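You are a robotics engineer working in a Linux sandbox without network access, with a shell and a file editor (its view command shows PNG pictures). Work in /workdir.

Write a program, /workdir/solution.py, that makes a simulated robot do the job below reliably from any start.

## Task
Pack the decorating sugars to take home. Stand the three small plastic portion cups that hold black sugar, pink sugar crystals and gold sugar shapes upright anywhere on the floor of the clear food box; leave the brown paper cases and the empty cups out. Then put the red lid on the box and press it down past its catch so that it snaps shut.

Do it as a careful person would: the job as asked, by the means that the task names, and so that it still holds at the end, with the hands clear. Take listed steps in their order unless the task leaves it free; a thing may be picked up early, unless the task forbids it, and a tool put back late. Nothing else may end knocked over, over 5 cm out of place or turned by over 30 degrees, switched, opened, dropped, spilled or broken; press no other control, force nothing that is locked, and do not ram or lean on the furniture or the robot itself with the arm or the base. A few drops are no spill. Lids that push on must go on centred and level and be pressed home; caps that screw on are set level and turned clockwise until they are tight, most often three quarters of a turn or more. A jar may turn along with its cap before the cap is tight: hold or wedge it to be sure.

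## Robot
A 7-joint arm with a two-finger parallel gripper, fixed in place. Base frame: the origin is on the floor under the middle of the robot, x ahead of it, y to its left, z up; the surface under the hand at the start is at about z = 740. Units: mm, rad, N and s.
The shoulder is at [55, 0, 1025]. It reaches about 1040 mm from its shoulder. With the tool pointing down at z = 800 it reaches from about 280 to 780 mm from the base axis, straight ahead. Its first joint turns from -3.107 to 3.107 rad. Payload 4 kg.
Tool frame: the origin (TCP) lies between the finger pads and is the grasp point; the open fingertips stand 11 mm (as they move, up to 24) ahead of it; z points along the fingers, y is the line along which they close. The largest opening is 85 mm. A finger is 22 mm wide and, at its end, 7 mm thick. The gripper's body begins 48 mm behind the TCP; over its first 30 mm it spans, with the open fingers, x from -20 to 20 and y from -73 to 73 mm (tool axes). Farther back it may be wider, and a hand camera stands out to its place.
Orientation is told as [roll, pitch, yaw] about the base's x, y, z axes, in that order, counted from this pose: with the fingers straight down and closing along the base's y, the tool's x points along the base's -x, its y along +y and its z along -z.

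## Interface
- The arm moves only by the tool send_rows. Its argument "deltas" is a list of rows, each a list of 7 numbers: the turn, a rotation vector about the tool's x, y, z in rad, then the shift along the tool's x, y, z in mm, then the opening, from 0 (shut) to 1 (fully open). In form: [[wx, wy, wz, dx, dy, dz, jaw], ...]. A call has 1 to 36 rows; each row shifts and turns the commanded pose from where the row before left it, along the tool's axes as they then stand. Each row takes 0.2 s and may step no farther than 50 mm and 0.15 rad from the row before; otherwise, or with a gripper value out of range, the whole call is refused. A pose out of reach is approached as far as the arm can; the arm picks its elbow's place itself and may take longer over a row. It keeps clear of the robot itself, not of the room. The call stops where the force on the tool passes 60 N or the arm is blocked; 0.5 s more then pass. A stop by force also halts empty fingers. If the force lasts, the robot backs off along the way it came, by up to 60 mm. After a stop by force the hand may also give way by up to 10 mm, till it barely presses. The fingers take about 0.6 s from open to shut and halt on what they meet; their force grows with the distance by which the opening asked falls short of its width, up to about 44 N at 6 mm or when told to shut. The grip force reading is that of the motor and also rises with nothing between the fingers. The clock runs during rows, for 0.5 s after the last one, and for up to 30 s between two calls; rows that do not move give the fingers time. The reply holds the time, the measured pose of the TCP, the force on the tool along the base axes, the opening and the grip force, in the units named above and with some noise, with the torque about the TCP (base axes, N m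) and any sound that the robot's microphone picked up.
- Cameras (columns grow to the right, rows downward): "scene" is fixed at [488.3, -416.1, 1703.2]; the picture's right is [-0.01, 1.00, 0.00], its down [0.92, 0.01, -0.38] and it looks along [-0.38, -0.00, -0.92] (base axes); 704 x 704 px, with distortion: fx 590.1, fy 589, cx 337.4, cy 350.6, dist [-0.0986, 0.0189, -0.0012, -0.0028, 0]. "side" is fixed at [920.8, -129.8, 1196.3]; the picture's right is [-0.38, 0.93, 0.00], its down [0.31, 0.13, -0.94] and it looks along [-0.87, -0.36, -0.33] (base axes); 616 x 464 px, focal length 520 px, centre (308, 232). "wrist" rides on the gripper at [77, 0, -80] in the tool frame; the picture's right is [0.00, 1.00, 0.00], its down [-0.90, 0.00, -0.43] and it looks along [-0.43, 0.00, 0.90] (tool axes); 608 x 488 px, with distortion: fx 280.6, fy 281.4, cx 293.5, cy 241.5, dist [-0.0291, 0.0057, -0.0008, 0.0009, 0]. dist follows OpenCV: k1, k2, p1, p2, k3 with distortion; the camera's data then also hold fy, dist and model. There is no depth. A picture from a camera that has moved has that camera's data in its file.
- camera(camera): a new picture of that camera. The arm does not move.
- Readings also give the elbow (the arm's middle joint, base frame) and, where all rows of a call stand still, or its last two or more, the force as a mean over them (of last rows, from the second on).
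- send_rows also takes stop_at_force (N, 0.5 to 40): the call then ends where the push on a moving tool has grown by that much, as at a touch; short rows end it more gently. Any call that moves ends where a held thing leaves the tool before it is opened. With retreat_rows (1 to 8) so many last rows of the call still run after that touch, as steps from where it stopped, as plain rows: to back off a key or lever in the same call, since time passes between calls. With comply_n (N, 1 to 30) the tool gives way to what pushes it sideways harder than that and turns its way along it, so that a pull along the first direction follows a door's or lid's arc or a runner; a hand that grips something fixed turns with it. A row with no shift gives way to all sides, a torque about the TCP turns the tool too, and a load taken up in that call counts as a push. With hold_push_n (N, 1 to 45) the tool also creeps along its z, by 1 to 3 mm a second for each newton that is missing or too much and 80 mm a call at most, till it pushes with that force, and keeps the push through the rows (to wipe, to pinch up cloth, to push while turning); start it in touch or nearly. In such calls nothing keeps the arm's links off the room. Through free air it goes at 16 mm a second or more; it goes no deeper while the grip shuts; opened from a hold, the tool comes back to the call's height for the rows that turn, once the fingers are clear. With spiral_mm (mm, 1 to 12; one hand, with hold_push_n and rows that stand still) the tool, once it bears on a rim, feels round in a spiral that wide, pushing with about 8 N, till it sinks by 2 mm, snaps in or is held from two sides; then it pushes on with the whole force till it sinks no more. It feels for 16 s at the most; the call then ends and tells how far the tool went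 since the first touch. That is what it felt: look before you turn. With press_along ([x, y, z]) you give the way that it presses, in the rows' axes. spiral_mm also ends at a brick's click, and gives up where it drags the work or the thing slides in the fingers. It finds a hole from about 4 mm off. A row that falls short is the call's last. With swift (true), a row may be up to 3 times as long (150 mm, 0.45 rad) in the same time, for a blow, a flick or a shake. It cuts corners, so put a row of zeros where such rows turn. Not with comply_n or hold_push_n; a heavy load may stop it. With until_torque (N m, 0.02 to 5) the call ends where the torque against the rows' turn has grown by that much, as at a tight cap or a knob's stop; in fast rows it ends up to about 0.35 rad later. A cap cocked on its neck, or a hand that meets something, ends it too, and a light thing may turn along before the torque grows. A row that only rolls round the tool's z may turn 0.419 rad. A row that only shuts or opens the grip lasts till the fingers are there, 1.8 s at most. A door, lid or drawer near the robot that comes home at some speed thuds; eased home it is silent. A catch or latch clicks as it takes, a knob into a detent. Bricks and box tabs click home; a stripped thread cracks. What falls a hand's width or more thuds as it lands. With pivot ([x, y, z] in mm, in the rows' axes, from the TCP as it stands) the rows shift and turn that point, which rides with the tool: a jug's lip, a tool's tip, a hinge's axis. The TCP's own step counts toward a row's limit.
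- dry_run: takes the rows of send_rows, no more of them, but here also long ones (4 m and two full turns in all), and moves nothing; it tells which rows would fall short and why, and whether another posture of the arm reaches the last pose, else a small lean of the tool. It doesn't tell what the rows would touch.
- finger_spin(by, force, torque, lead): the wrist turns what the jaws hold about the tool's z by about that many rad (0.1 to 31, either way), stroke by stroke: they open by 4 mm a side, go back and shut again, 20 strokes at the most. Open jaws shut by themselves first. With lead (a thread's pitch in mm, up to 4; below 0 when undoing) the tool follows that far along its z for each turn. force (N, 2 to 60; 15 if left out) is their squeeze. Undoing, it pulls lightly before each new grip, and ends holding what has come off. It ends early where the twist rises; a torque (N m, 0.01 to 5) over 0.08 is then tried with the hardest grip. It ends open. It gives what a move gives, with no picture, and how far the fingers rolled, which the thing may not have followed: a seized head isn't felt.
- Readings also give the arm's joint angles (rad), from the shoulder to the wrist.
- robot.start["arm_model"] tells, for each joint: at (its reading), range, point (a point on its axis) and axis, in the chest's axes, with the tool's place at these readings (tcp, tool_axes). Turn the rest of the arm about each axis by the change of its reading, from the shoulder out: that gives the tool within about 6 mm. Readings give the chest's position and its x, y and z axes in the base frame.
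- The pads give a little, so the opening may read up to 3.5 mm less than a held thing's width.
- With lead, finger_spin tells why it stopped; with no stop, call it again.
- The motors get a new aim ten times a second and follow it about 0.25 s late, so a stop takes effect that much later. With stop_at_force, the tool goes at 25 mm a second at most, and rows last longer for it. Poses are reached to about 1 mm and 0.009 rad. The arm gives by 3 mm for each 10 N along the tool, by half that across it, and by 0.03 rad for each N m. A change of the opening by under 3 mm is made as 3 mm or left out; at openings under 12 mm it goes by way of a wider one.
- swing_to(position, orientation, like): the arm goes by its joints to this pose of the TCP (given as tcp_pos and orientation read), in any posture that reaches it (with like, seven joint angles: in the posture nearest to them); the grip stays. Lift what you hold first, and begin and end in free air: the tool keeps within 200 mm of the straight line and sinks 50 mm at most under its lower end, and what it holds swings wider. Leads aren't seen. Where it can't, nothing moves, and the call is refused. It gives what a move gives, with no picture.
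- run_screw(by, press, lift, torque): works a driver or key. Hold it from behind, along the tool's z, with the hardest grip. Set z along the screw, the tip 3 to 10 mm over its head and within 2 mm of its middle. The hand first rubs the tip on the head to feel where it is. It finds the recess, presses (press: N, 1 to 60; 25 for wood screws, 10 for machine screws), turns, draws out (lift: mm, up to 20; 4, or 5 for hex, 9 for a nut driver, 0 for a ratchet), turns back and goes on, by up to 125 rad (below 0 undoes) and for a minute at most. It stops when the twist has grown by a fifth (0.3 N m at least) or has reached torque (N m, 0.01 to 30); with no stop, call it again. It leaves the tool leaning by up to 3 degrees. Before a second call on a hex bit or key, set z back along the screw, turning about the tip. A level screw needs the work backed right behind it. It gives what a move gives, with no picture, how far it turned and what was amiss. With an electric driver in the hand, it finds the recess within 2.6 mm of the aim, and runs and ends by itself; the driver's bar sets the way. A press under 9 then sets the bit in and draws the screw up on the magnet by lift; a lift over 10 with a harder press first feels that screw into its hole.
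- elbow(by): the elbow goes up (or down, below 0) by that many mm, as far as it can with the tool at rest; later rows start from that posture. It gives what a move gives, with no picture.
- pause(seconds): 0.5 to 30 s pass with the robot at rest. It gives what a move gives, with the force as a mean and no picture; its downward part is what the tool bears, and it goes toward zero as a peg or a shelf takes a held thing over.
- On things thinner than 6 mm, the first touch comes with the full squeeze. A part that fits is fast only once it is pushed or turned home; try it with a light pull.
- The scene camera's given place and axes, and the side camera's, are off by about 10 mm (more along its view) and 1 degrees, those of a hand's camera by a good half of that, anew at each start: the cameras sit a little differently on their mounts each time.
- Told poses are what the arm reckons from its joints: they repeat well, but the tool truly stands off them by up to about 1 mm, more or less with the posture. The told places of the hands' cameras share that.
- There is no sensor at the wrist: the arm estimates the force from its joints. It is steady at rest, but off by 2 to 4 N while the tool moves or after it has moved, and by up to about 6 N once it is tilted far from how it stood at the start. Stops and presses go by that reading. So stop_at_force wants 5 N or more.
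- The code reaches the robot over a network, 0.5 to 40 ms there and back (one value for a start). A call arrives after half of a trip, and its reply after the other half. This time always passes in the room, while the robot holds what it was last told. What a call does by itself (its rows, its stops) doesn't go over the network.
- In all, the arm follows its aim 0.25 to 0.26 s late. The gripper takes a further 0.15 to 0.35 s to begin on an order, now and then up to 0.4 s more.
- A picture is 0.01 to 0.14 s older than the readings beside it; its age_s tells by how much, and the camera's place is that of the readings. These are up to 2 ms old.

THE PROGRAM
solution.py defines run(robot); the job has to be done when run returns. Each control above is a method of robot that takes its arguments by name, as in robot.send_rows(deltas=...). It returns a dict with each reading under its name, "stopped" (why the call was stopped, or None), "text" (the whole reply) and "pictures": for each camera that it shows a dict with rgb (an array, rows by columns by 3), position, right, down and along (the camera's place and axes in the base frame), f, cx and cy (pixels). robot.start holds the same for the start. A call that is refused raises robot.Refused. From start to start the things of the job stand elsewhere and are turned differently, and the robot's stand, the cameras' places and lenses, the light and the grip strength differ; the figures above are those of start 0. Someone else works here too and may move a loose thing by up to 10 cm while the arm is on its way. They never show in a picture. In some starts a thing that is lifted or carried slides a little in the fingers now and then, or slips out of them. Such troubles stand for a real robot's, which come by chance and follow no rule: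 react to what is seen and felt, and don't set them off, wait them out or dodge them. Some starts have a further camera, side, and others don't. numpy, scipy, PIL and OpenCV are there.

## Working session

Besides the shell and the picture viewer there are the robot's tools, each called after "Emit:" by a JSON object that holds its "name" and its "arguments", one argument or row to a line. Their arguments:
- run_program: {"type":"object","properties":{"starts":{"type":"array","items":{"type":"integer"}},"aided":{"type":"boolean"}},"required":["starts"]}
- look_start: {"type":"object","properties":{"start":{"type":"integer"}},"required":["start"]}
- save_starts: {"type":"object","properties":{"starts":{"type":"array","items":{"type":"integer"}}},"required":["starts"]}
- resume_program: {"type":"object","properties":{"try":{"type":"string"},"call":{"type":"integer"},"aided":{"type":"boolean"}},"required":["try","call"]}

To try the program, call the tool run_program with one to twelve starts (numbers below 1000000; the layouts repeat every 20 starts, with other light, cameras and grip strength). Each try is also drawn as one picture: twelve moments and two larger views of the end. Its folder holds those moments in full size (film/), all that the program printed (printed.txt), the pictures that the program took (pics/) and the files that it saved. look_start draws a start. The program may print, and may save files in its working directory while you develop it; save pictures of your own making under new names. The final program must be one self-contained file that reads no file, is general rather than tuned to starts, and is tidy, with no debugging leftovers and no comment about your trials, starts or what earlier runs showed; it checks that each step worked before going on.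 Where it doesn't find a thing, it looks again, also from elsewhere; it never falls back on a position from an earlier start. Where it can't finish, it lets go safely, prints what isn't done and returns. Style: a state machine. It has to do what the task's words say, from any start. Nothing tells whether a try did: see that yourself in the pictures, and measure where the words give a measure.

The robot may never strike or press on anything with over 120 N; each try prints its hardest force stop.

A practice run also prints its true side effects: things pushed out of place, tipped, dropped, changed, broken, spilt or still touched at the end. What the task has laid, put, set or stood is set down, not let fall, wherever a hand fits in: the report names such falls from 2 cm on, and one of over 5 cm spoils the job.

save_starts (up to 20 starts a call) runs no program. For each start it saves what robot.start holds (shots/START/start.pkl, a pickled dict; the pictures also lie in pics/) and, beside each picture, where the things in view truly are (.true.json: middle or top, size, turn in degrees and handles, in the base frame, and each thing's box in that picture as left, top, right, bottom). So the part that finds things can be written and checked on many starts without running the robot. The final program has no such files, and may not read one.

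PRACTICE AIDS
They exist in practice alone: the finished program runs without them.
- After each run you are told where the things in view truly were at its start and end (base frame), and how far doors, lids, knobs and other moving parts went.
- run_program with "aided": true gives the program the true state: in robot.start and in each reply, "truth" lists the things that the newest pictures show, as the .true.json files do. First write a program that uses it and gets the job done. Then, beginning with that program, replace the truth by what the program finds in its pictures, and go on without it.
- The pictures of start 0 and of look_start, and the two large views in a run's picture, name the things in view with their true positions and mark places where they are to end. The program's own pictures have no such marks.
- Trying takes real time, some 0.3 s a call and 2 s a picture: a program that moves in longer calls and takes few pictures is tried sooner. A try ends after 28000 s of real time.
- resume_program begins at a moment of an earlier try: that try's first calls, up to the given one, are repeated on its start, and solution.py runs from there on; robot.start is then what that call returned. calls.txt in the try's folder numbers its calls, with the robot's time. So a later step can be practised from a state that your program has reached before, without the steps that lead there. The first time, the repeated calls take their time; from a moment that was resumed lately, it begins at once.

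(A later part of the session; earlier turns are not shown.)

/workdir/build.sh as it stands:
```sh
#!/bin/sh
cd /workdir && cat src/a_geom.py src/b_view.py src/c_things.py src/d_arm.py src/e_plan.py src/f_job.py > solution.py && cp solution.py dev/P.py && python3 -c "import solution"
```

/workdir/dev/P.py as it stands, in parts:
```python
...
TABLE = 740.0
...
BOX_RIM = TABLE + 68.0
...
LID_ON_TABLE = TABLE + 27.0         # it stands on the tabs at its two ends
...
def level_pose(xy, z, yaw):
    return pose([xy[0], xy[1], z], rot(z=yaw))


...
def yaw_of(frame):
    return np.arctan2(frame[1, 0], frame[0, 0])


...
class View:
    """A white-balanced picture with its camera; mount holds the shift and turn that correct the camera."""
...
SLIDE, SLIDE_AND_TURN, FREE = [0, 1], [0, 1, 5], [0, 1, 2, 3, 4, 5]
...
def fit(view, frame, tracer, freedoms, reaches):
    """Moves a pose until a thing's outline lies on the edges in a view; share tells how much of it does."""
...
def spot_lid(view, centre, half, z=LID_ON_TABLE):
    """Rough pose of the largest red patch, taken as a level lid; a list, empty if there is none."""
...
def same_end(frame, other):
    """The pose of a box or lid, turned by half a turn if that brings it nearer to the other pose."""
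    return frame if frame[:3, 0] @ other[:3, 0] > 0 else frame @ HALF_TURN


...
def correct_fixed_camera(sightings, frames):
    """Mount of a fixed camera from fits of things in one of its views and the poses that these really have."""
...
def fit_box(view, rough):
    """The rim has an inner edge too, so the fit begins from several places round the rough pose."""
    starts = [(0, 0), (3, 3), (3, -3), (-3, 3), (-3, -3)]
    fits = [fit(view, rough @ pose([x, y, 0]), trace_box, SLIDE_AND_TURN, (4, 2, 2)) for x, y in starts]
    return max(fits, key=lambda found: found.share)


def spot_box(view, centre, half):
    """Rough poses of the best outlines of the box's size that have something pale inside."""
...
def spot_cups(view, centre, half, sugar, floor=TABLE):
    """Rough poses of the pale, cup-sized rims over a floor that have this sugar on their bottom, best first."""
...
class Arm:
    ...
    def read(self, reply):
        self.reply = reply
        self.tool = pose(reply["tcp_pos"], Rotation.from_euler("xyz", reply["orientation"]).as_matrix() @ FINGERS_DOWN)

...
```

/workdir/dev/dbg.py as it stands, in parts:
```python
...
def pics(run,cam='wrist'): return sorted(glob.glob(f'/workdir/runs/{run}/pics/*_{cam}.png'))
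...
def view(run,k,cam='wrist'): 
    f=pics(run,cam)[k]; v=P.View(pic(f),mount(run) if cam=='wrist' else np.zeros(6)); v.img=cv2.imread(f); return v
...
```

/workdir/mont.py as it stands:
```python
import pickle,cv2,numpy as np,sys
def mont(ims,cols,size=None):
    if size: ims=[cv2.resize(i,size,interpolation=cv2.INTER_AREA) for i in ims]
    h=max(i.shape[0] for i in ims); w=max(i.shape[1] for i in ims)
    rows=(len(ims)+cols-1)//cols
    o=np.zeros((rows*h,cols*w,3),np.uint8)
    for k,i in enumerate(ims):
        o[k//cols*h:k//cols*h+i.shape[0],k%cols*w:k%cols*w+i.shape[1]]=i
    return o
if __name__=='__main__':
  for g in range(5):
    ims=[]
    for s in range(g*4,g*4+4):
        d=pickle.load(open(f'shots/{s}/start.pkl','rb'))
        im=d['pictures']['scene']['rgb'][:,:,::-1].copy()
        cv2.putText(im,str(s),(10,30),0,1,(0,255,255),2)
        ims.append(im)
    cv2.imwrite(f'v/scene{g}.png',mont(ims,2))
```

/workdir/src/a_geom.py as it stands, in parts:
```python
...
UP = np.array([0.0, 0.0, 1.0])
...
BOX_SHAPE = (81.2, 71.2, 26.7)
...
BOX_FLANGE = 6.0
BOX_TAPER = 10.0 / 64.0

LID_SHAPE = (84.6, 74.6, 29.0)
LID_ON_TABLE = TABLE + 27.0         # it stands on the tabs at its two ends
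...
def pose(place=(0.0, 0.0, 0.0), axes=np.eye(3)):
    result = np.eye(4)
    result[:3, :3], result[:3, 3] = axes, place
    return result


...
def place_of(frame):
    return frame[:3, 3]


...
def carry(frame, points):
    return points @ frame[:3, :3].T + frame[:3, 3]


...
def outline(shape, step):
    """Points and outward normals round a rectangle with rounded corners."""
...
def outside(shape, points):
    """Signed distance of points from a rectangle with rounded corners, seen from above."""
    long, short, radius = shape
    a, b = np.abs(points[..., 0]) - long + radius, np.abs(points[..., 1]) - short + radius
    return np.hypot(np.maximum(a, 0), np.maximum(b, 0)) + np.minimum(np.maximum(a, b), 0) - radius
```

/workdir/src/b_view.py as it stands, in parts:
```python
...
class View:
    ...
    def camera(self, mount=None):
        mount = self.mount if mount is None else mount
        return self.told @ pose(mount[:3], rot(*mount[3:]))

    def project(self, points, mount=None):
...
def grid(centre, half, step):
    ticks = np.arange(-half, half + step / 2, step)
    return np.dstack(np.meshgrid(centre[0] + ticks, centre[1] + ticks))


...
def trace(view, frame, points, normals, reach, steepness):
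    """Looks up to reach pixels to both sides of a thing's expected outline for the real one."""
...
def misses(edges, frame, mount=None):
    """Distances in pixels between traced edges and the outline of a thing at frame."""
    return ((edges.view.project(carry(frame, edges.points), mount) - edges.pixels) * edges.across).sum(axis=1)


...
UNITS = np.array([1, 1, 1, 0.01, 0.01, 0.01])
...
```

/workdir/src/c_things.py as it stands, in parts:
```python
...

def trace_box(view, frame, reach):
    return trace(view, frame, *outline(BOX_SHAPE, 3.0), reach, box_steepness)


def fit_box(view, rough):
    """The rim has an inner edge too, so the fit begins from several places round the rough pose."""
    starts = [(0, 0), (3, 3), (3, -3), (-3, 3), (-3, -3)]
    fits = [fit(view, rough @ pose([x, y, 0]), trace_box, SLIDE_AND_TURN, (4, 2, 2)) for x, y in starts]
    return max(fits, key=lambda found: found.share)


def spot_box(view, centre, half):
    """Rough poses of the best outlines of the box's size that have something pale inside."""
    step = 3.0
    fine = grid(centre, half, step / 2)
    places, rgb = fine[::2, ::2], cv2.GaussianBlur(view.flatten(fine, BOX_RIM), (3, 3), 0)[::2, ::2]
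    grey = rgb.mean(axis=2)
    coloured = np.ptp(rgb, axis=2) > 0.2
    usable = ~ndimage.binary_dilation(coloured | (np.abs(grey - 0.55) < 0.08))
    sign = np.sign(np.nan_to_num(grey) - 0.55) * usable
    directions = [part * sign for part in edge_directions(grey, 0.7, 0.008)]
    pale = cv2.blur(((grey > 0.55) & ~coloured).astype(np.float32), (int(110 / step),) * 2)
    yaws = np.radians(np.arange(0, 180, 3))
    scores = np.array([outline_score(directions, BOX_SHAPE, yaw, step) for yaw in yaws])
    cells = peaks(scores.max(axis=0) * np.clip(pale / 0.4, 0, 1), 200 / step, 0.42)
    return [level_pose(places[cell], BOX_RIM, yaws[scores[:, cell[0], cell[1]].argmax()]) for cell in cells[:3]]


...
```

```bash
cd /workdir && ./build.sh; cat dev/dbg.py dev/vis.py; cat dev/e15.py; ls runs | tail -30; ls shots | head -50 | tr '\n' ' '; ls runs/017_start1 runs/017_start1/pics
```

```text
import sys,json,glob,re,cv2,numpy as np
sys.path[:0]=['/workdir/dev','/workdir']
import P
from mont import mont
np.set_printoptions(precision=2,suppress=True,linewidth=160)
def pic(path):
    d=json.load(open(path[:-4]+'.json')); d['rgb']=cv2.imread(path)[:,:,::-1].copy(); return d
def pics(run,cam='wrist'): return sorted(glob.glob(f'/workdir/runs/{run}/pics/*_{cam}.png'))
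def mount(run):
    t=open(f'/workdir/runs/{run}/printed.txt').read(); m=re.findall(r'mount \[(.*?)\]',t)[-1]
    return np.array([float(x) for x in m.split()])*P.UNITS
def view(run,k,cam='wrist'): 
    f=pics(run,cam)[k]; v=P.View(pic(f),mount(run) if cam=='wrist' else np.zeros(6)); v.img=cv2.imread(f); return v
def tool(v):
    # told camera pose -> told tool pose
    a=np.array([[0,1,0],[-0.903,0,-0.43],[-0.43,0,0.903]]).T
    return v.told@np.linalg.inv(P.pose([77,0,-80],P.Rotation.from_matrix(a).as_matrix()))
def draw(v,fits,k=2):
    im=cv2.resize(v.img,None,fx=k,fy=k,interpolation=cv2.INTER_CUBIC)
    for f in fits:
        m=P.misses(f.edges,f.frame)
        for p,e in zip(f.edges.pixels,m): cv2.circle(im,tuple(np.round((p+.5)*k-.5).astype(int)),2,(0,255,0) if abs(e)<.9 else (255,0,255),-1)
    return im
import sys,pickle,json,cv2,numpy as np
sys.path.insert(0,'/workdir/dev'); sys.path.insert(0,'/workdir')
from motion import *
from t_lid import View
from mont import mont
def rect(v,c,z,half,step):
    g=np.arange(-half,half+1e-6,step); X,Y=np.meshgrid(c[0]+g,c[1]+g)
    uv=v.project(np.dstack([X,Y,np.full_like(X,z)])).astype(np.float32)
    return cv2.remap(v.rgb,uv[...,0],uv[...,1],cv2.INTER_CUBIC)
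def shot(s):
    d=pickle.load(open(f'/workdir/shots/{s}/start.pkl','rb'))
    T={}
    for c in d['pictures']:
        for t in json.load(open(f'/workdir/shots/{s}/pics/000_{c}.true.json'))['things']: T.setdefault(t['name'],t)
    return d,T
NAMES=['portion cup of black sugar','portion cup of pink sugar crystals','portion cup of gold sugar shapes']
np.set_printoptions(precision=1,suppress=True)
def tr(r):
    return [(*t['centre'],t['yaw'],t['tilt']) for n in ('lid','take-home box') for t in r['truth'] if t['name']==n]
def run(robot):
    J=Job(type('R',(),dict(start=dict(robot.start,pictures={'wrist':0}),camera=robot.camera,send_rows=robot.send_rows))); a=J.arm; a.jaw=0
    s0=a.tool[1,3]<-300
    J.mounts['wrist']=np.array([3.03,2.23,3.38,-0.57,-0.04,2.44] if s0 else [4.54,0.33,0.72,0.35,0.36,0.42])*UNITS
    box=level_pose([.2,-516.6],808,np.radians(-57)) if s0 else level_pose([327.7,-36.9],808,np.radians(131.4))
    v=J.picture()
    f=max((fit(v,a.tool@np.linalg.inv(hand_pose([LID_PINCH,0,20],h)),trace_lid,SLIDE_AND_TURN,(12,6,2)) for h in (1.5708,-1.5708)),key=lambda f:f.share)
    H=np.linalg.inv(f.frame)@a.tool
    rng=np.random.default_rng(1)
    for k in range(14):
        box=fit_box(J.picture(),box).frame
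        e=rng.normal(size=3)*[2.5,3,.025]; B=box@pose([e[0],e[1],0],rot(z=e[2]))
        tool=lambda beyond,above,tilt,side=0:pose(B[:3,1]*side)@hook_pose(B,beyond,above,tilt)@H
        a.glide(tool(20, 28, HOOK_TILT))
        a.glide(tool(20, 3, HOOK_TILT), tool(6, 3, HOOK_TILT), speed=35)
        a.glide(tool(1, 3, HOOK_TILT), speed=20)
        lev = [tool(-5 + 6 * part, 3, part * HOOK_TILT) for part in np.linspace(1, 0, 14)[1:]]
        a.glide(*lev, tool(-5, -3, 0), speed=20, feel=6)
        o=[]
        for n in range(6):
            near=carry(a.tool@np.linalg.inv(H),np.array([-83.,0,0]))[2]-816; o.append(round(float(near),1))
            if near<2.5: break
            T=raised(a.tool,1); sg=(-1)**n
            a.glide(*[pose(B[:3,:3]@[x,y,0])@T for x,y in ((0,2*sg),(0,-2*sg),(0,0),(2,0),(-1,0))],speed=10)
            lid=a.tool@np.linalg.inv(H); down=level_pose(lid[:2,3],813,yaw_of(lid))
            a.glide(down@H,speed=12,feel=6)
        print(k,e*[1,1,57],o,tr(a.reply))
        box=level_pose((a.tool@np.linalg.inv(H))[:2,3],808,yaw_of(box))
        if o[-1]<2.5: a.glide(pose(B[:3,0]*5)@raised(a.tool,2),speed=15); box=pose(B[:3,0]*4)@box
        a.glide(raised(a.tool,40),speed=30); a.glide(staging_pose(box)@H)
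009_start1
009_start21
009_start3
009_start7
010_start1
010_start33
010_start7
011_start0
011_start10
011_start14
011_start15
011_start18
011_start19
011_start5
011_start9
013_start5
014_start1
014_start3
014_start7
015_start1
015_start12
015_start3
015_start7
016_start3
016_start8
017_start0
017_start1
018_start0
019_start0
020_start1
0 1 10 11 12 13 14 15 16 17 18 19 2 20 21 22 23 24 25 26 27 28 29 3 30 31 32 33 34 35 36 37 38 39 4 5 6 7 8 9 runs/017_start1:
calls.txt
film
film.png
pics
printed.txt
solution.py

runs/017_start1/pics:
000_scene.json
000_scene.png
000_side.json
000_side.png
000_wrist.json
000_wrist.png
001_scene.json
001_scene.png
004_wrist.json
004_wrist.png
006_wrist.json
006_wrist.png
008_wrist.json
008_wrist.png
011_wrist.json
011_wrist.png
013_wrist.json
013_wrist.png
014_scene.json
014_scene.png
018_wrist.json
018_wrist.png
020_wrist.json
020_wrist.png
021_scene.json
021_scene.png
024_wrist.json
024_wrist.png
027_wrist.json
027_wrist.png
029_wrist.json
029_wrist.png
038_wrist.json
038_wrist.png
040_wrist.json
040_wrist.png
050_wrist.json
050_wrist.png
053_wrist.json
053_wrist.png
055_wrist.json
055_wrist.png
063_wrist.json
063_wrist.png
066_wrist.json
066_wrist.png
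075_wrist.json
075_wrist.png
076_scene.json
076_scene.png
080_wrist.json
080_wrist.png
082_wrist.json
082_wrist.png
084_wrist.json
084_wrist.png
093_wrist.json
093_wrist.png
095_wrist.json
095_wrist.png
105_wrist.json
105_wrist.png
107_wrist.json
107_wrist.png
110_wrist.json
110_wrist.png
118_wrist.json
118_wrist.png
128_wrist.json
128_wrist.png
142_wrist.json
142_wrist.png
```

View /workdir/start0/pics/000_scene.png

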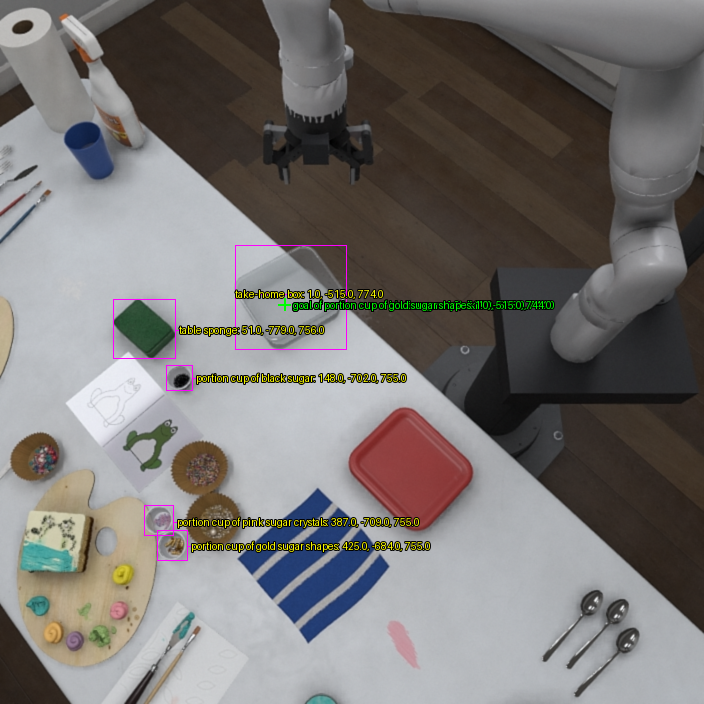

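```bash
cd /workdir && ls runs/013_start5/pics runs/011_start5/pics | tr '\n' ' '; cat runs/013_start5/printed.txt | head -30; cat mont.py; cat > a.py <<'E'
import sys; sys.path.insert(0,'dev')
from dbg import *
import pickle
for s in range(40):
    d=pickle.load(open(f'shots/{s}/start.pkl','rb'))
    o=[]
    for c,p in d['pictures'].items():
        m=p['rgb'].min(axis=2); o.append(f"{c}:{np.percentile(m,85):.0f}/{np.mean(m>235):.2f}")
    print(s,*o)
E
python3 a.py
```

```text
runs/011_start5/pics: 000_scene.json 000_scene.png 000_side.json 000_side.png 000_wrist.json 000_wrist.png 002_wrist.json 002_wrist.png 005_wrist.json 005_wrist.png 007_wrist.json 007_wrist.png 010_wrist.json 010_wrist.png 012_wrist.json 012_wrist.png 015_wrist.json 015_wrist.png 017_wrist.json 017_wrist.png 019_wrist.json 019_wrist.png 022_wrist.json 022_wrist.png 024_wrist.json 024_wrist.png 025_scene.json 025_scene.png  runs/013_start5/pics: 000_scene.json 000_scene.png 000_side.json 000_side.png 000_wrist.json 000_wrist.png 002_wrist.json 002_wrist.png 003_wrist.json 003_wrist.png 004_wrist.json 004_wrist.png 006_wrist.json 006_wrist.png 009_wrist.json 009_wrist.png 011_wrist.json 011_wrist.png 013_wrist.json 013_wrist.png 016_wrist.json 016_wrist.png 018_wrist.json 018_wrist.png 020_wrist.json 020_wrist.png 023_wrist.json 023_wrist.png 025_wrist.json 025_wrist.png short a [-23.92   5.93   8.4 ] None [-0.072, 0.208, 0.213, 2.527, -0.689, 0.065, 0.693]
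import pickle,cv2,numpy as np,sys
def mont(ims,cols,size=None):
    if size: ims=[cv2.resize(i,size,interpolation=cv2.INTER_AREA) for i in ims]
    h=max(i.shape[0] for i in ims); w=max(i.shape[1] for i in ims)
    rows=(len(ims)+cols-1)//cols
    o=np.zeros((rows*h,cols*w,3),np.uint8)
    for k,i in enumerate(ims):
        o[k//cols*h:k//cols*h+i.shape[0],k%cols*w:k%cols*w+i.shape[1]]=i
    return o
if __name__=='__main__':
  for g in range(5):
    ims=[]
    for s in range(g*4,g*4+4):
        d=pickle.load(open(f'shots/{s}/start.pkl','rb'))
        im=d['pictures']['scene']['rgb'][:,:,::-1].copy()
        cv2.putText(im,str(s),(10,30),0,1,(0,255,255),2)
        ims.append(im)
    cv2.imwrite(f'v/scene{g}.png',mont(ims,2))
0 scene:185/0.00 wrist:206/0.01 side:159/0.00
1 scene:207/0.00 wrist:220/0.00 side:190/0.00
2 scene:215/0.03 wrist:245/0.33 side:206/0.01
3 scene:186/0.00 wrist:205/0.00 side:182/0.00
4 scene:199/0.00 wrist:224/0.03 side:203/0.00
5 scene:208/0.00 wrist:255/0.42 side:199/0.00
6 scene:225/0.06 wrist:255/0.59 side:221/0.02
7 scene:229/0.12 wrist:214/0.00 side:203/0.00
8 scene:195/0.00 wrist:196/0.00 side:214/0.06
9 scene:226/0.08 wrist:174/0.00 side:166/0.00
10 scene:174/0.00 wrist:192/0.00 side:219/0.07
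11 scene:205/0.00 wrist:220/0.00 side:195/0.00
12 scene:202/0.00 wrist:192/0.00 side:193/0.00
13 scene:209/0.00 wrist:188/0.00 side:212/0.05
14 scene:204/0.00 wrist:210/0.00 side:200/0.00
15 scene:183/0.00 wrist:193/0.00 side:175/0.00
16 scene:228/0.09 wrist:211/0.00 side:204/0.03
17 scene:194/0.00 wrist:212/0.00 side:214/0.02
18 scene:173/0.01 wrist:222/0.02 side:154/0.00
19 scene:206/0.03 wrist:177/0.00 side:219/0.04
20 scene:247/0.23 wrist:174/0.00 side:190/0.00
21 scene:234/0.14 wrist:229/0.06 side:209/0.01
22 scene:203/0.00 wrist:176/0.00 side:176/0.00
23 scene:195/0.00 wrist:201/0.00 side:198/0.00
24 scene:214/0.01 wrist:181/0.00 side:192/0.00
25 scene:193/0.00 wrist:213/0.01 side:188/0.00
26 scene:192/0.00 wrist:211/0.00 side:211/0.00
27 scene:186/0.00 wrist:197/0.00 side:178/0.00
28 scene:191/0.00 wrist:186/0.00 side:175/0.00
29 scene:216/0.04 wrist:237/0.17 side:164/0.00
30 scene:210/0.00 wrist:247/0.23 side:216/0.06
31 scene:253/0.27 wrist:181/0.00 side:211/0.07
32 scene:184/0.00 wrist:206/0.00 side:173/0.00
33 scene:217/0.01 wrist:216/0.01 side:169/0.00
34 scene:236/0.15 wrist:211/0.00 side:203/0.00
35 scene:207/0.00 wrist:213/0.00 side:197/0.00
36 scene:220/0.02 wrist:216/0.03 side:211/0.02
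37 scene:200/0.02 wrist:233/0.11 side:234/0.14
38 scene:210/0.01 wrist:188/0.00 side:216/0.03
39 scene:192/0.01 wrist:182/0.00 side:173/0.00
```

```bash
cd /workdir && cat > a.py <<'E'
import sys; sys.path.insert(0,'dev')
from dbg import *
ims=[]
for f in pics('011_start5')[1:]+pics('013_start5')[-2:]:
    im=cv2.imread(f); m=im.min(axis=2)
    im=(np.clip((im.astype(float)-180)/75,0,1)*255).astype(np.uint8)
    cv2.putText(im,f[-13:-10]+f" {np.mean(m>=254):.2f}",(10,30),0,1,(0,255,0),2); ims.append(im)
cv2.imwrite('v/a.png',mont(ims,4,(456,366)))
E
python3 a.py
```

```text
(no output)
```

View /workdir/v/a.png

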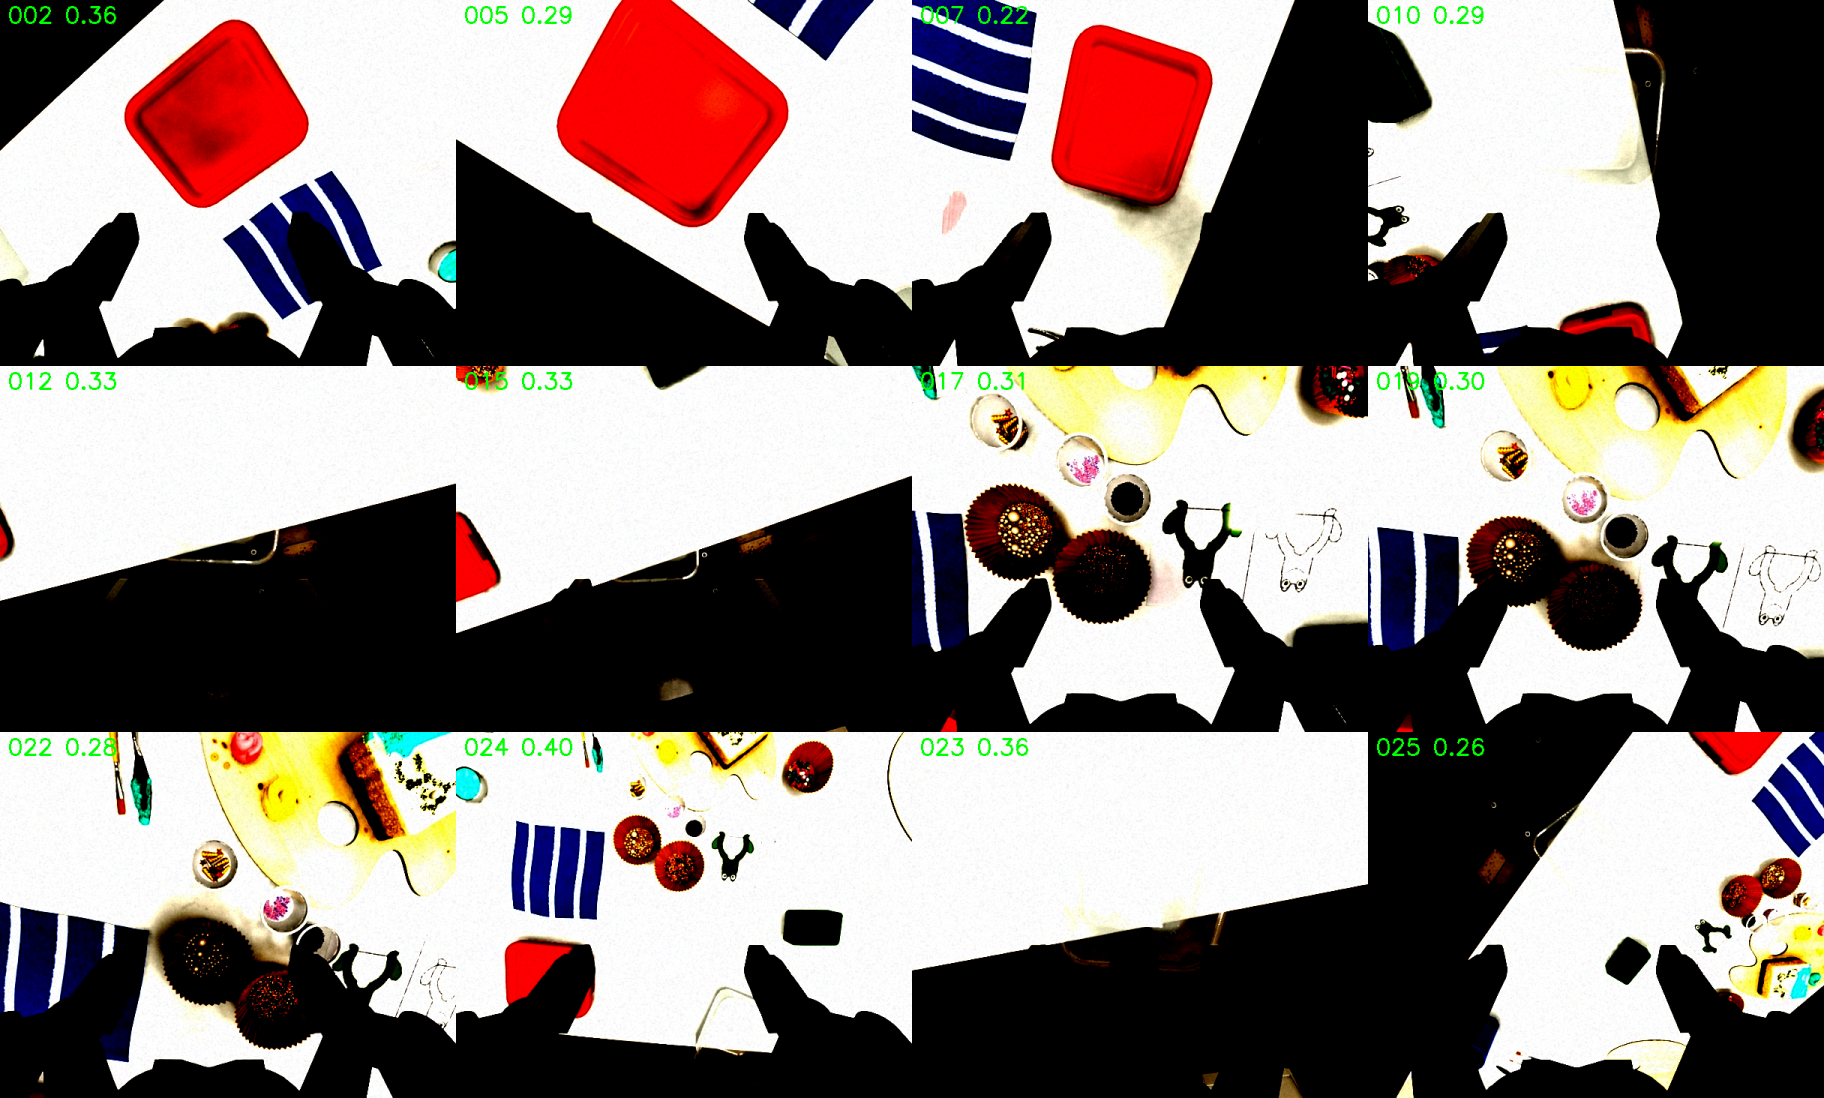

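```bash
cd /workdir && python3 -c "
import json
for t in json.load(open('shots/0/pics/000_scene.true.json'))['things']: print(t)
" | cut -c1-330 | head; cat > dev/t_scene.py <<'E'
import sys,pickle,json; sys.path.insert(0,'dev')
from dbg import *
from P import *
NAMES=dict(black='portion cup of black sugar',pink='portion cup of pink sugar crystals',gold='portion cup of gold sugar shapes')
def shot(s):
    d=pickle.load(open(f'/workdir/shots/{s}/start.pkl','rb')); T={}
    for c in d['pictures']:
        for t in json.load(open(f'/workdir/shots/{s}/pics/000_{c}.true.json'))['things']: T.setdefault(t['name'],t)
    return d,T
if __name__=='__main__':
  E=[]
  for s in range(40):
    d,T=shot(s)
    if 'lid' not in T or 'take-home box' not in T: print(s,'no truth'); continue
    lid=level_pose(T['lid']['centre'],LID_ON_TABLE,np.radians(T['lid']['yaw'])); box=level_pose(T['take-home box']['centre'],BOX_RIM,np.radians(T['take-home box']['yaw']))
    v=View(d['pictures']['scene'],np.zeros(6))
    r=spot_lid(v,lid[:2,3],150)
    if not r: print(s,'no lid'); continue
    fl=fit(v,same_end(r[0],lid),trace_lid,SLIDE_AND_TURN,(6,3,2))
    o=[]
    for use in (0,1):
        v.mount=np.zeros(6); S=[fl];F=[lid]
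        if use:
            for k,n in NAMES.items():
                if n not in T: continue
                c=level_pose(T[n]['centre'],TABLE+30,0)
                for rc in spot_cups(v,c[:2,3],45,k)[:1]: S.append(fit(v,rc,trace_cup,SLIDE,(2,2)));F.append(c)
        v.mount=correct_fixed_camera(S,F)
        b=spot_box(v,box[:2,3],200)
        if not b: o+=[np.nan]*4; continue
        f=fit_box(v,b[0]); e=np.linalg.inv(box)@same_end(f.frame,box); o+=[e[0,3],e[1,3],np.degrees(yaw_of(e)),f.share]
    print(s,round(fl.share,2),len(S),np.round(o,1)); E.append(o)
  print(np.nanmedian(np.abs(E),axis=0),np.nanpercentile(np.abs(E),90,axis=0))
E
python3 dev/t_scene.py
```

```text
{'name': 'portion cup of black sugar', 'centre': [148.0, -702.0, 755.0], 'size': [42.0, 41.0, 30.0], 'yaw': -158.0, 'tilt': 0, 'foot_top_z': [740.0, 770.0], 'box': [166, 365, 192, 390]}
{'name': 'box', 'top': [1.0, -515.0, 744.0], 'size': [130.0, 110.0], 'yaw': 123.0}
{'name': 'portion cup of pink sugar crystals', 'centre': [387.0, -709.0, 755.0], 'size': [42.0, 41.0, 30.0], 'yaw': 45.0, 'tilt': 0, 'foot_top_z': [740.0, 770.0], 'box': [144, 505, 173, 535]}
{'name': 'portion cup of gold sugar shapes', 'centre': [425.0, -684.0, 755.0], 'size': [42.0, 41.0, 30.0], 'yaw': 45.0, 'tilt': 0, 'foot_top_z': [740.0, 770.0], 'box': [157, 530, 187, 560]}
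{'name': 'take-home box', 'centre': [1.0, -515.0, 774.0], 'size': [162.0, 142.0, 68.0], 'yaw': 123.0, 'tilt': 0, 'foot_top_z': [740.0, 808.0], 'box': [235, 245, 346, 349]}
{'name': 'table sponge', 'centre': [51.0, -779.0, 756.0], 'corners': [[57.0, -726.0, 743.0], [-1.0, -794.0, 743.0], [45.0, -833.0, 757.0], [102.0, -764.0, 769.0]], 'top_z': 772.0, 'box': [113, 299, 175, 358]}
0 no truth
1 no truth
2 no truth
3 no truth
4 0.13 4 [-16.1  -5.4   0.1   0.8   0.1   0.6   0.1   0.8]
5 0.51 4 [ 0.1  1.8  0.2  0.8 -0.5  1.   0.   0.9]
6 no truth
7 0.54 4 [-2.2  4.7 -0.8  0.5 -1.3 -2.1 -0.7  0.6]
8 1.0 4 [-2.   1.3 -1.2  0.6 -2.5 -0.4 -0.7  0.7]
9 0.91 4 [ 1.2 -0.6 -0.6  0.7  1.2 -0.6 -0.4  0.8]
10 no truth
11 no truth
12 1.0 4 [ 2.5 -7.4 -1.5  0.6  2.  -7.8 -0.9  0.6]
13 0.97 4 [-5.5 -2.5  1.1  0.6 -1.7 -5.2 -0.7  0.5]
14 no truth
15 0.56 4 [ 0.4  1.6  0.2  0.5  0.3 -1.6  0.6  0.7]
16 0.45 4 [-11.3  -0.9  -0.3   0.6 -11.5  -0.9  -0.1   0.6]
17 no truth
18 no truth
19 1.0 4 [-5.4  7.3  0.3  0.9 -6.   4.6  0.4  0.6]
20 0.53 4 [-2.2  1.7 -0.1  0.8 -1.5 -0.4 -0.3  0.9]
21 no truth
22 0.56 4 [1.3 1.3 0.1 0.6 0.7 0.3 0.3 0.9]
23 0.52 4 [14.5  0.1 -0.3  0.6 14.5  1.1 -0.3  0.6]
24 0.84 4 [-1.8  1.3 -0.2  0.8 -2.   0.7  0.   0.8]
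25 no truth
26 no truth
27 no truth
28 0.81 4 [ 0.4 -0.1  0.3  0.8 -0.3  0.2 -0.8  0.9]
29 no truth
30 0.44 4 [ 0.5  0.2 -0.3  0.9  0.8  0.4 -0.4  0.9]
31 1.0 4 [-0.5  1.7  0.1  0.7 -0.2  2.   0.3  0.7]
32 1.0 4 [ 0.1 -1.   0.9  0.8  0.5 -1.3  0.2  0.8]
33 0.71 4 [-5.2  0.3 -0.4  0.5 -0.1 -0.5  0.3  0.7]
34 0.67 4 [ 1.4  1.3 -0.4  0.7  0.1  0.3 -0.6  0.9]
35 0.54 4 [-3.1  8.6 -0.1  0.5 -4.1  5.3  0.1  0.6]
36 no truth
37 0.9 4 [ 7.6  3.5 -0.8  0.6  1.9  0.4  1.   0.6]
38 0.57 4 [-6.6 -7.6 88.5  0.5 -6.5 -7.9 88.2  0.5]
39 0.54 4 [-5.6  0.3 -0.5  0.5 -1.8 -2.  -0.2  0.6]
[2.16 1.45 0.34 0.64 1.42 0.93 0.34 0.72] [10.23  7.34  1.19  0.81  6.35  5.28  0.86  0.93]
```

```bash
cd /workdir && cat > a.py <<'E'
import sys; sys.path.insert(0,'dev')
from t_scene import *
ims=[]
for s in (12,13,16,19,23,35,38,7):
    d,T=shot(s)
    lid=level_pose(T['lid']['centre'],LID_ON_TABLE,np.radians(T['lid']['yaw'])); box=level_pose(T['take-home box']['centre'],BOX_RIM,np.radians(T['take-home box']['yaw']))
    v=View(d['pictures']['scene'],np.zeros(6))
    fl=fit(v,same_end(spot_lid(v,lid[:2,3],150)[0],lid),trace_lid,SLIDE_AND_TURN,(6,3,2)); S=[fl];F=[lid]
    for k,n in NAMES.items():
        c=level_pose(T[n]['centre'],TABLE+30,0)
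        for rc in spot_cups(v,c[:2,3],45,k)[:1]: S.append(fit(v,rc,trace_cup,SLIDE,(2,2)));F.append(c)
    v.mount=correct_fixed_camera(S,F); print(s,v.mount/UNITS,[round(x.share,2) for x in S],[np.round(np.abs(misses(a.edges,b)).mean(),2) for a,b in zip(S,F)])
    f=fit_box(v,spot_box(v,box[:2,3],200)[0])
    k=3; im=cv2.resize(np.clip((v.rgb[...,::-1]-.4)*380,0,255).astype(np.uint8),None,fx=k,fy=k,interpolation=cv2.INTER_CUBIC)
    for fr,col in ((box,(0,255,0)),(f.frame,(0,0,255))):
        for p in v.project(carry(fr,outline(BOX_SHAPE,14)[0])): cv2.circle(im,tuple(np.round((p+.5)*k-.5).astype(int)),1,col,-1)
    c=(v.project(place_of(box))*k).astype(int); im=cv2.copyMakeBorder(im,220,220,220,220,0)
    ims.append(im[c[1]:c[1]+440,c[0]:c[0]+440])
cv2.imwrite('v/a.png',mont(ims,4))
E
python3 a.py
```

```text
12 [ 1.48 -9.45  2.65 -0.68  0.09  0.68] [np.float64(1.0), np.float64(0.97), np.float64(0.88), np.float64(1.0)] [np.float64(0.13), np.float64(0.31), np.float64(0.37), np.float64(0.35)]
13 [ 4.44 -5.02  4.12  0.96 -0.31  0.71] [np.float64(0.97), np.float64(0.69), np.float64(1.0), np.float64(1.0)] [np.float64(0.31), np.float64(0.46), np.float64(0.22), np.float64(0.27)]
16 [  2.07  -1.56 -16.13   0.86  -0.35  -0.12] [np.float64(0.45), np.float64(0.84), np.float64(0.97), np.float64(0.86)] [np.float64(0.17), np.float64(0.26), np.float64(0.18), np.float64(0.26)]
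19 [ 1.    3.11 -2.47 -0.8  -0.66  0.41] [np.float64(1.0), np.float64(0.77), np.float64(0.91), np.float64(0.84)] [np.float64(0.38), np.float64(0.42), np.float64(0.52), np.float64(0.5)]
23 [ -1.93  -1.43 -17.99   0.18  -1.07   1.57] [np.float64(0.52), np.float64(0.67), np.float64(0.8), np.float64(0.77)] [np.float64(0.13), np.float64(0.35), np.float64(0.22), np.float64(0.27)]
35 [  0.12   1.13 -10.14  -0.04  -0.32  -0.89] [np.float64(0.54), np.float64(0.75), np.float64(1.0), np.float64(0.86)] [np.float64(0.23), np.float64(0.3), np.float64(0.22), np.float64(0.31)]
38 [-14.07   7.66  18.19   0.54   0.05   0.53] [np.float64(0.57), np.float64(0.95), np.float64(0.89), np.float64(0.97)] [np.float64(0.11), np.float64(0.42), np.float64(0.41), np.float64(0.34)]
7 [22.71 -3.89 33.52 -1.21 -2.16 -0.17] [np.float64(0.54), np.float64(0.66), np.float64(1.0), np.float64(0.97)] [np.float64(0.21), np.float64(0.72), np.float64(0.23), np.float64(0.53)]
```

View /workdir/v/a.png

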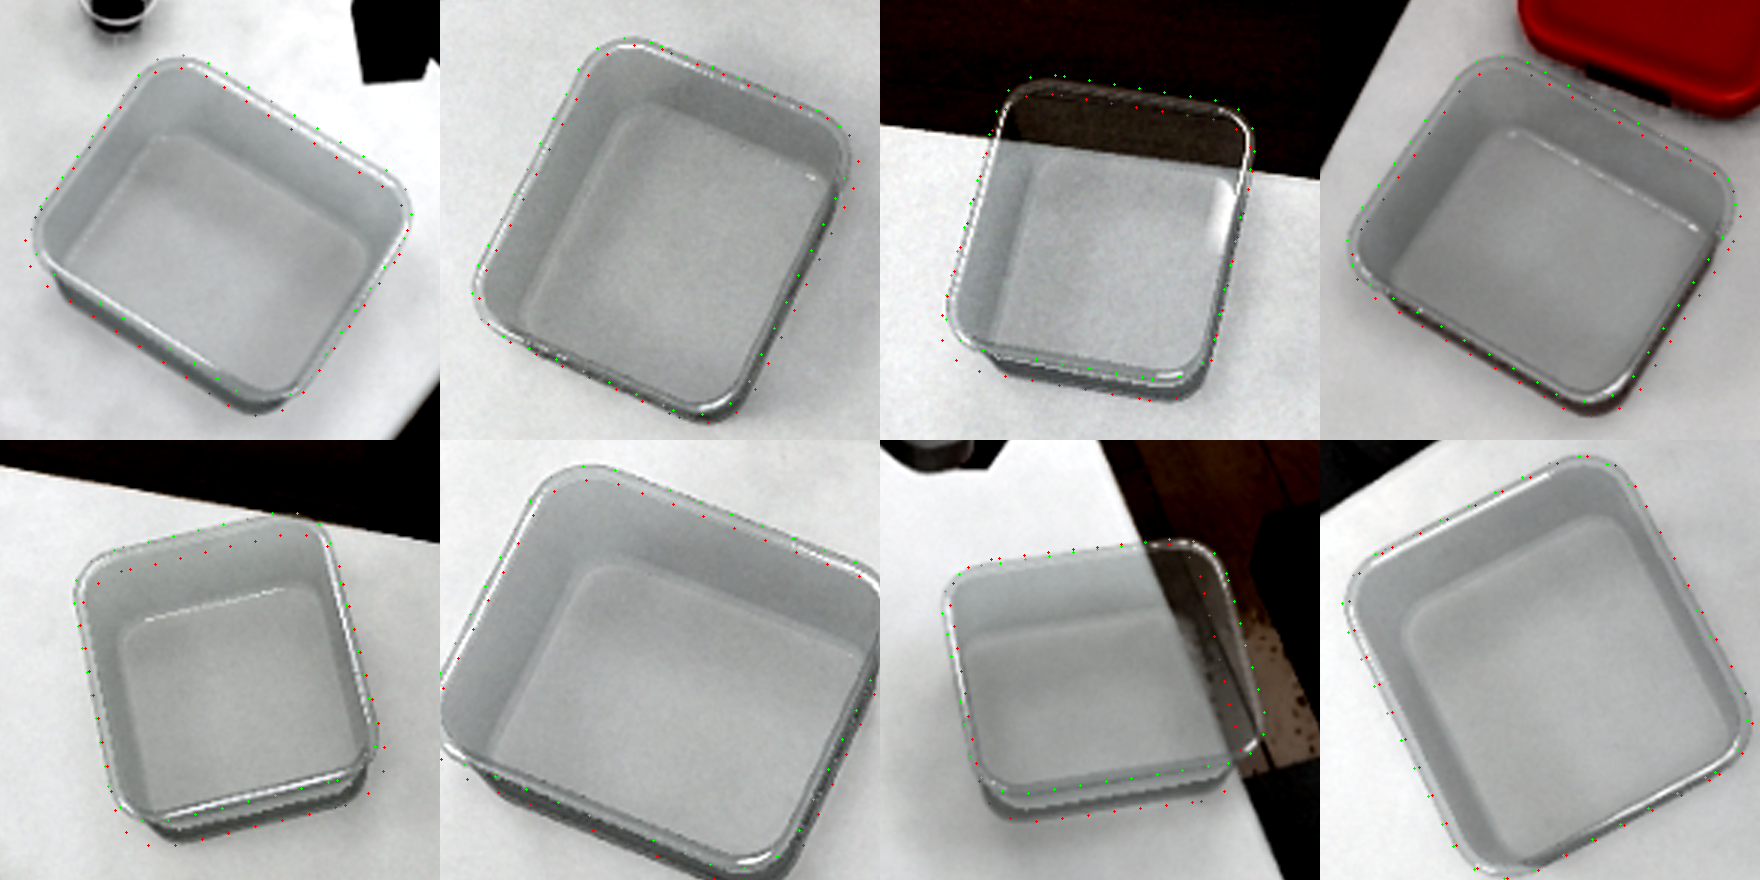

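```bash
cd /workdir && python3 - <<'E'
import re
p='src/c_things.py'; t=open(p).read()
old=t[t.index('def trace_box('):t.index('def spot_box(')]
new='''def trace_box(view, frame, reach):
    """The box's silhouette is its rim, or its foot on sides that are seen from far outside."""
    points, normals = outline(BOX_SHAPE, 3.0)
    sight = carry(np.linalg.inv(frame), view.camera()[:3, 3]) - points
    foot_shows = BOX_FOOT[1] * (sight * normals).sum(axis=1) > BOX_FOOT[0] * sight[:, 2]
    points = points - foot_shows[:, None] * (BOX_FOOT[0] * normals + BOX_FOOT[1] * UP)
    return trace(view, frame, points, normals, reach, box_steepness)


def fit_box(view, rough, spread=3.0, turns=(0.0,)):
    """The rim has an inner edge too, so the fit begins from several places round the rough pose."""
    shifts = grid((0, 0), spread, 6.0).reshape(-1, 2).tolist() + [[0, 0]]
    fits = [fit(view, rough @ level_pose(shift, 0, turn), trace_box, SLIDE_AND_TURN, (4, 2, 2))
            for shift in shifts for turn in turns]
    return max(fits, key=lambda found: found.share)


'''
t=t.replace(old,new); open(p,'w').write(t)
p='src/a_geom.py'; t=open(p).read()
t=t.replace("BOX_TAPER = 10.0 / 64.0\n","BOX_TAPER = 10.0 / 64.0\nBOX_FOOT = (15.0, 66.0)             # how far it lies inside the rim and under it\n"); open(p,'w').write(t)
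E
./build.sh; cat > a.py <<'E'
import sys; sys.path.insert(0,'dev')
from t_scene import *
import time
D=[]
for s in range(40):
    d,T=shot(s)
    if 'lid' not in T: 
        if s<2: print(T.keys())
        continue
    lid=level_pose(T['lid']['centre'],LID_ON_TABLE,np.radians(T['lid']['yaw'])); box=level_pose(T['take-home box']['centre'],BOX_RIM,np.radians(T['take-home box']['yaw']))
    v=View(d['pictures']['scene'],np.zeros(6))
    fl=fit(v,same_end(spot_lid(v,lid[:2,3],150)[0],lid),trace_lid,SLIDE_AND_TURN,(6,3,2)); S=[fl];F=[lid]
    for k,n in NAMES.items():
        c=level_pose(T[n]['centre'],TABLE+30,0)
        for rc in spot_cups(v,c[:2,3],45,k)[:1]: S.append(fit(v,rc,trace_cup,SLIDE,(2,2)));F.append(c)
    v.mount=correct_fixed_camera(S,F)
    # residual of foot vs rim edges at the true pose
    e=trace_box(v,box,3); m=misses(e,box); foot=e.points[:,2]<-1
    cam=v.camera()[:3,3]; dist=np.linalg.norm(cam-place_of(box)); 
    t0=time.time(); f=fit_box(v,spot_box(v,box[:2,3],200)[0],12,(0,np.pi/2)); x=np.linalg.inv(box)@same_end(f.frame,box)
    print(s,'foot',foot.sum(),np.round(np.median(m[foot]),2) if foot.any() else '-','rim',np.round(np.median(m[~foot]),2),np.round([x[0,3],x[1,3],np.degrees(yaw_of(x)),f.share],1),round(time.time()-t0,1))
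E
python3 a.py
```

```text
dict_keys(['portion cup of black sugar', 'box', 'portion cup of pink sugar crystals', 'portion cup of gold sugar shapes', 'take-home box', 'table sponge'])
dict_keys(['portion cup of black sugar', 'box', 'portion cup of pink sugar crystals', 'portion cup of gold sugar shapes', 'take-home box', 'table sponge', 'frog pattern card'])
4 foot 0 - rim 0.16 [0.  0.5 0.1 0.8] 1.8
5 foot 0 - rim 0.12 [-0.5  0.9  0.   1. ] 2.0
7 foot 0 - rim -0.6 [ 0.8 -1.2 -1.1  0.6] 1.4
8 foot 0 - rim -0.15 [-0.5 -0.2 -0.3  0.8] 1.7
9 foot 0 - rim 0.32 [ 1.2 -0.6 -0.4  0.8] 1.8
12 foot 7 -2.56 rim 0.09 [ 0.5 -6.1  0.8  0.7] 1.6
13 foot 8 -2.59 rim -0.71 [ 0.7  0.3 -0.6  0.6] 2.5
15 foot 0 - rim -0.21 [-0.  -1.   1.3  0.8] 1.7
16 foot 11 -2.59 rim 0.82 [-2.  -0.9 -0.1  0.7] 1.8
19 foot 12 -2.25 rim -0.52 [0.3 5.8 0.8 0.6] 2.0
20 foot 0 - rim -0.41 [-1.5 -0.3 -0.4  0.9] 1.8
22 foot 0 - rim 0.11 [0.7 0.3 0.3 0.9] 1.8
23 foot 41 -2.59 rim -0.11 [ 4.6  1.1 -0.3  0.7] 1.8
24 foot 0 - rim 0.49 [-2.   0.7  0.   0.8] 1.4
28 foot 0 - rim -0.21 [-0.2  0.1 -0.8  0.9] 1.4
30 foot 0 - rim -0.03 [ 0.8  0.4 -0.4  0.9] 1.2
31 foot 0 - rim -0.78 [-0.1  2.   0.3  0.7] 1.4
32 foot 0 - rim 0.05 [ 0.5 -1.3  0.2  0.9] 1.5
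33 foot 0 - rim -0.36 [-0.1 -0.6  0.3  0.7] 1.5
34 foot 0 - rim 0.14 [ 0.1  0.3 -0.6  0.9] 1.3
35 foot 9 -2.31 rim -0.62 [-4.   5.   0.2  0.8] 1.4
37 foot 0 - rim 0.12 [1.9 0.4 1.  0.6] 1.6
38 foot 53 -2.0 rim -0.16 [-1.6  1.1 -0.3  0.6] 1.4
39 foot 0 - rim 0.07 [ 0.3 -2.1 -0.1  0.6] 1.4
```

```bash
cd /workdir && cat > a.py <<'E'
import sys; sys.path.insert(0,'dev')
from t_scene import *
D=[]
for s in range(40):
    d,T=shot(s)
    if 'lid' not in T: continue
    lid=level_pose(T['lid']['centre'],LID_ON_TABLE,np.radians(T['lid']['yaw'])); box=level_pose(T['take-home box']['centre'],BOX_RIM,np.radians(T['take-home box']['yaw']))
    v=View(d['pictures']['scene'],np.zeros(6))
    fl=fit(v,same_end(spot_lid(v,lid[:2,3],150)[0],lid),trace_lid,SLIDE_AND_TURN,(6,3,2)); S=[fl];F=[lid]
    for k,n in NAMES.items():
        c=level_pose(T[n]['centre'],TABLE+30,0)
        for rc in spot_cups(v,c[:2,3],45,k)[:1]: S.append(fit(v,rc,trace_cup,SLIDE,(2,2)));F.append(c)
    v.mount=correct_fixed_camera(S,F); D.append((s,v,box))
for inset in (9,10,11,12):
    P.BOX_FOOT=(inset,66.); o=[]
    for s,v,box in D:
        e=trace_box(v,box,3); m=misses(e,box); foot=e.points[:,2]<-1
        if foot.sum()>10: o.append(np.median(m[foot]))
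    print(inset,np.round(o,1),np.median(o))
P.BOX_FOOT=(10.5,66.)
for s,v,box in D:
    f=fit_box(v,spot_box(v,box[:2,3],200)[0],12,(0,np.pi/2)); x=np.linalg.inv(box)@same_end(f.frame,box)
    print(s,np.round([x[0,3],x[1,3],np.degrees(yaw_of(x)),f.share],1),end='; ')
E
python3 a.py
```

```text
9 [-0.  -0.4  0.3  0.3 -0.   0.4  0.1  0.8 -0.3 -0.1 -0.3  0.1  0.8  1.3 -0.7] 0.10190291672695398
10 [-0.7 -1.1 -0.3 -0.4 -0.3 -0.2 -0.5  0.2  0.5 -0.7 -0.9 -0.6  0.   0.7  2.8] -0.32856521649865766
11 [-1.7 -0.9 -1.1 -0.9 -0.8 -0.3 -0.1 -1.3 -1.3 -0.8  0.2] -0.8584000886774836
12 [-1.5 -1.7 -1.5 -1.5 -0.9 -1.9 -1.5 -0.4] -1.494606901594127
4 [0.  0.5 0.1 0.8]; 5 [-0.5  0.9  0.   1. ]; 7 [-1.3 -2.1 -0.7  0.6]; 8 [-0.5 -0.2 -0.4  0.8]; 9 [ 1.2 -0.6 -0.4  0.8]; 12 [ 0.5 -0.3  0.2  0.8]; 13 [ 0.6  0.1 -0.5  0.8]; 15 [-0.  -1.   1.3  0.8]; 16 [-1.6 -0.9 -0.2  0.9]; 19 [ 0.3 -0.1  0.6  0.8]; 20 [-1.4 -0.3 -0.4  0.9]; 22 [0.7 0.3 0.3 0.9]; 23 [-0.3  0.  -0.1  0.8]; 24 [-2.   0.7  0.   0.8]; 28 [-0.2  0.1 -0.8  0.9]; 30 [ 0.7  0.4 -0.4  1. ]; 31 [-0.   1.6  0.5  0.7]; 32 [ 0.5 -1.3  0.2  0.9]; 33 [-0.2 -0.1 -0.2  0.9]; 34 [ 0.1  0.3 -0.6  0.9]; 35 [ 0.4 -0.9  0.3  0.8]; 37 [1.9 0.4 1.  0.6]; 38 [-1.3  1.  -0.3  0.8]; 39 [ 0.3 -2.1 -0.1  0.6]; 
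```

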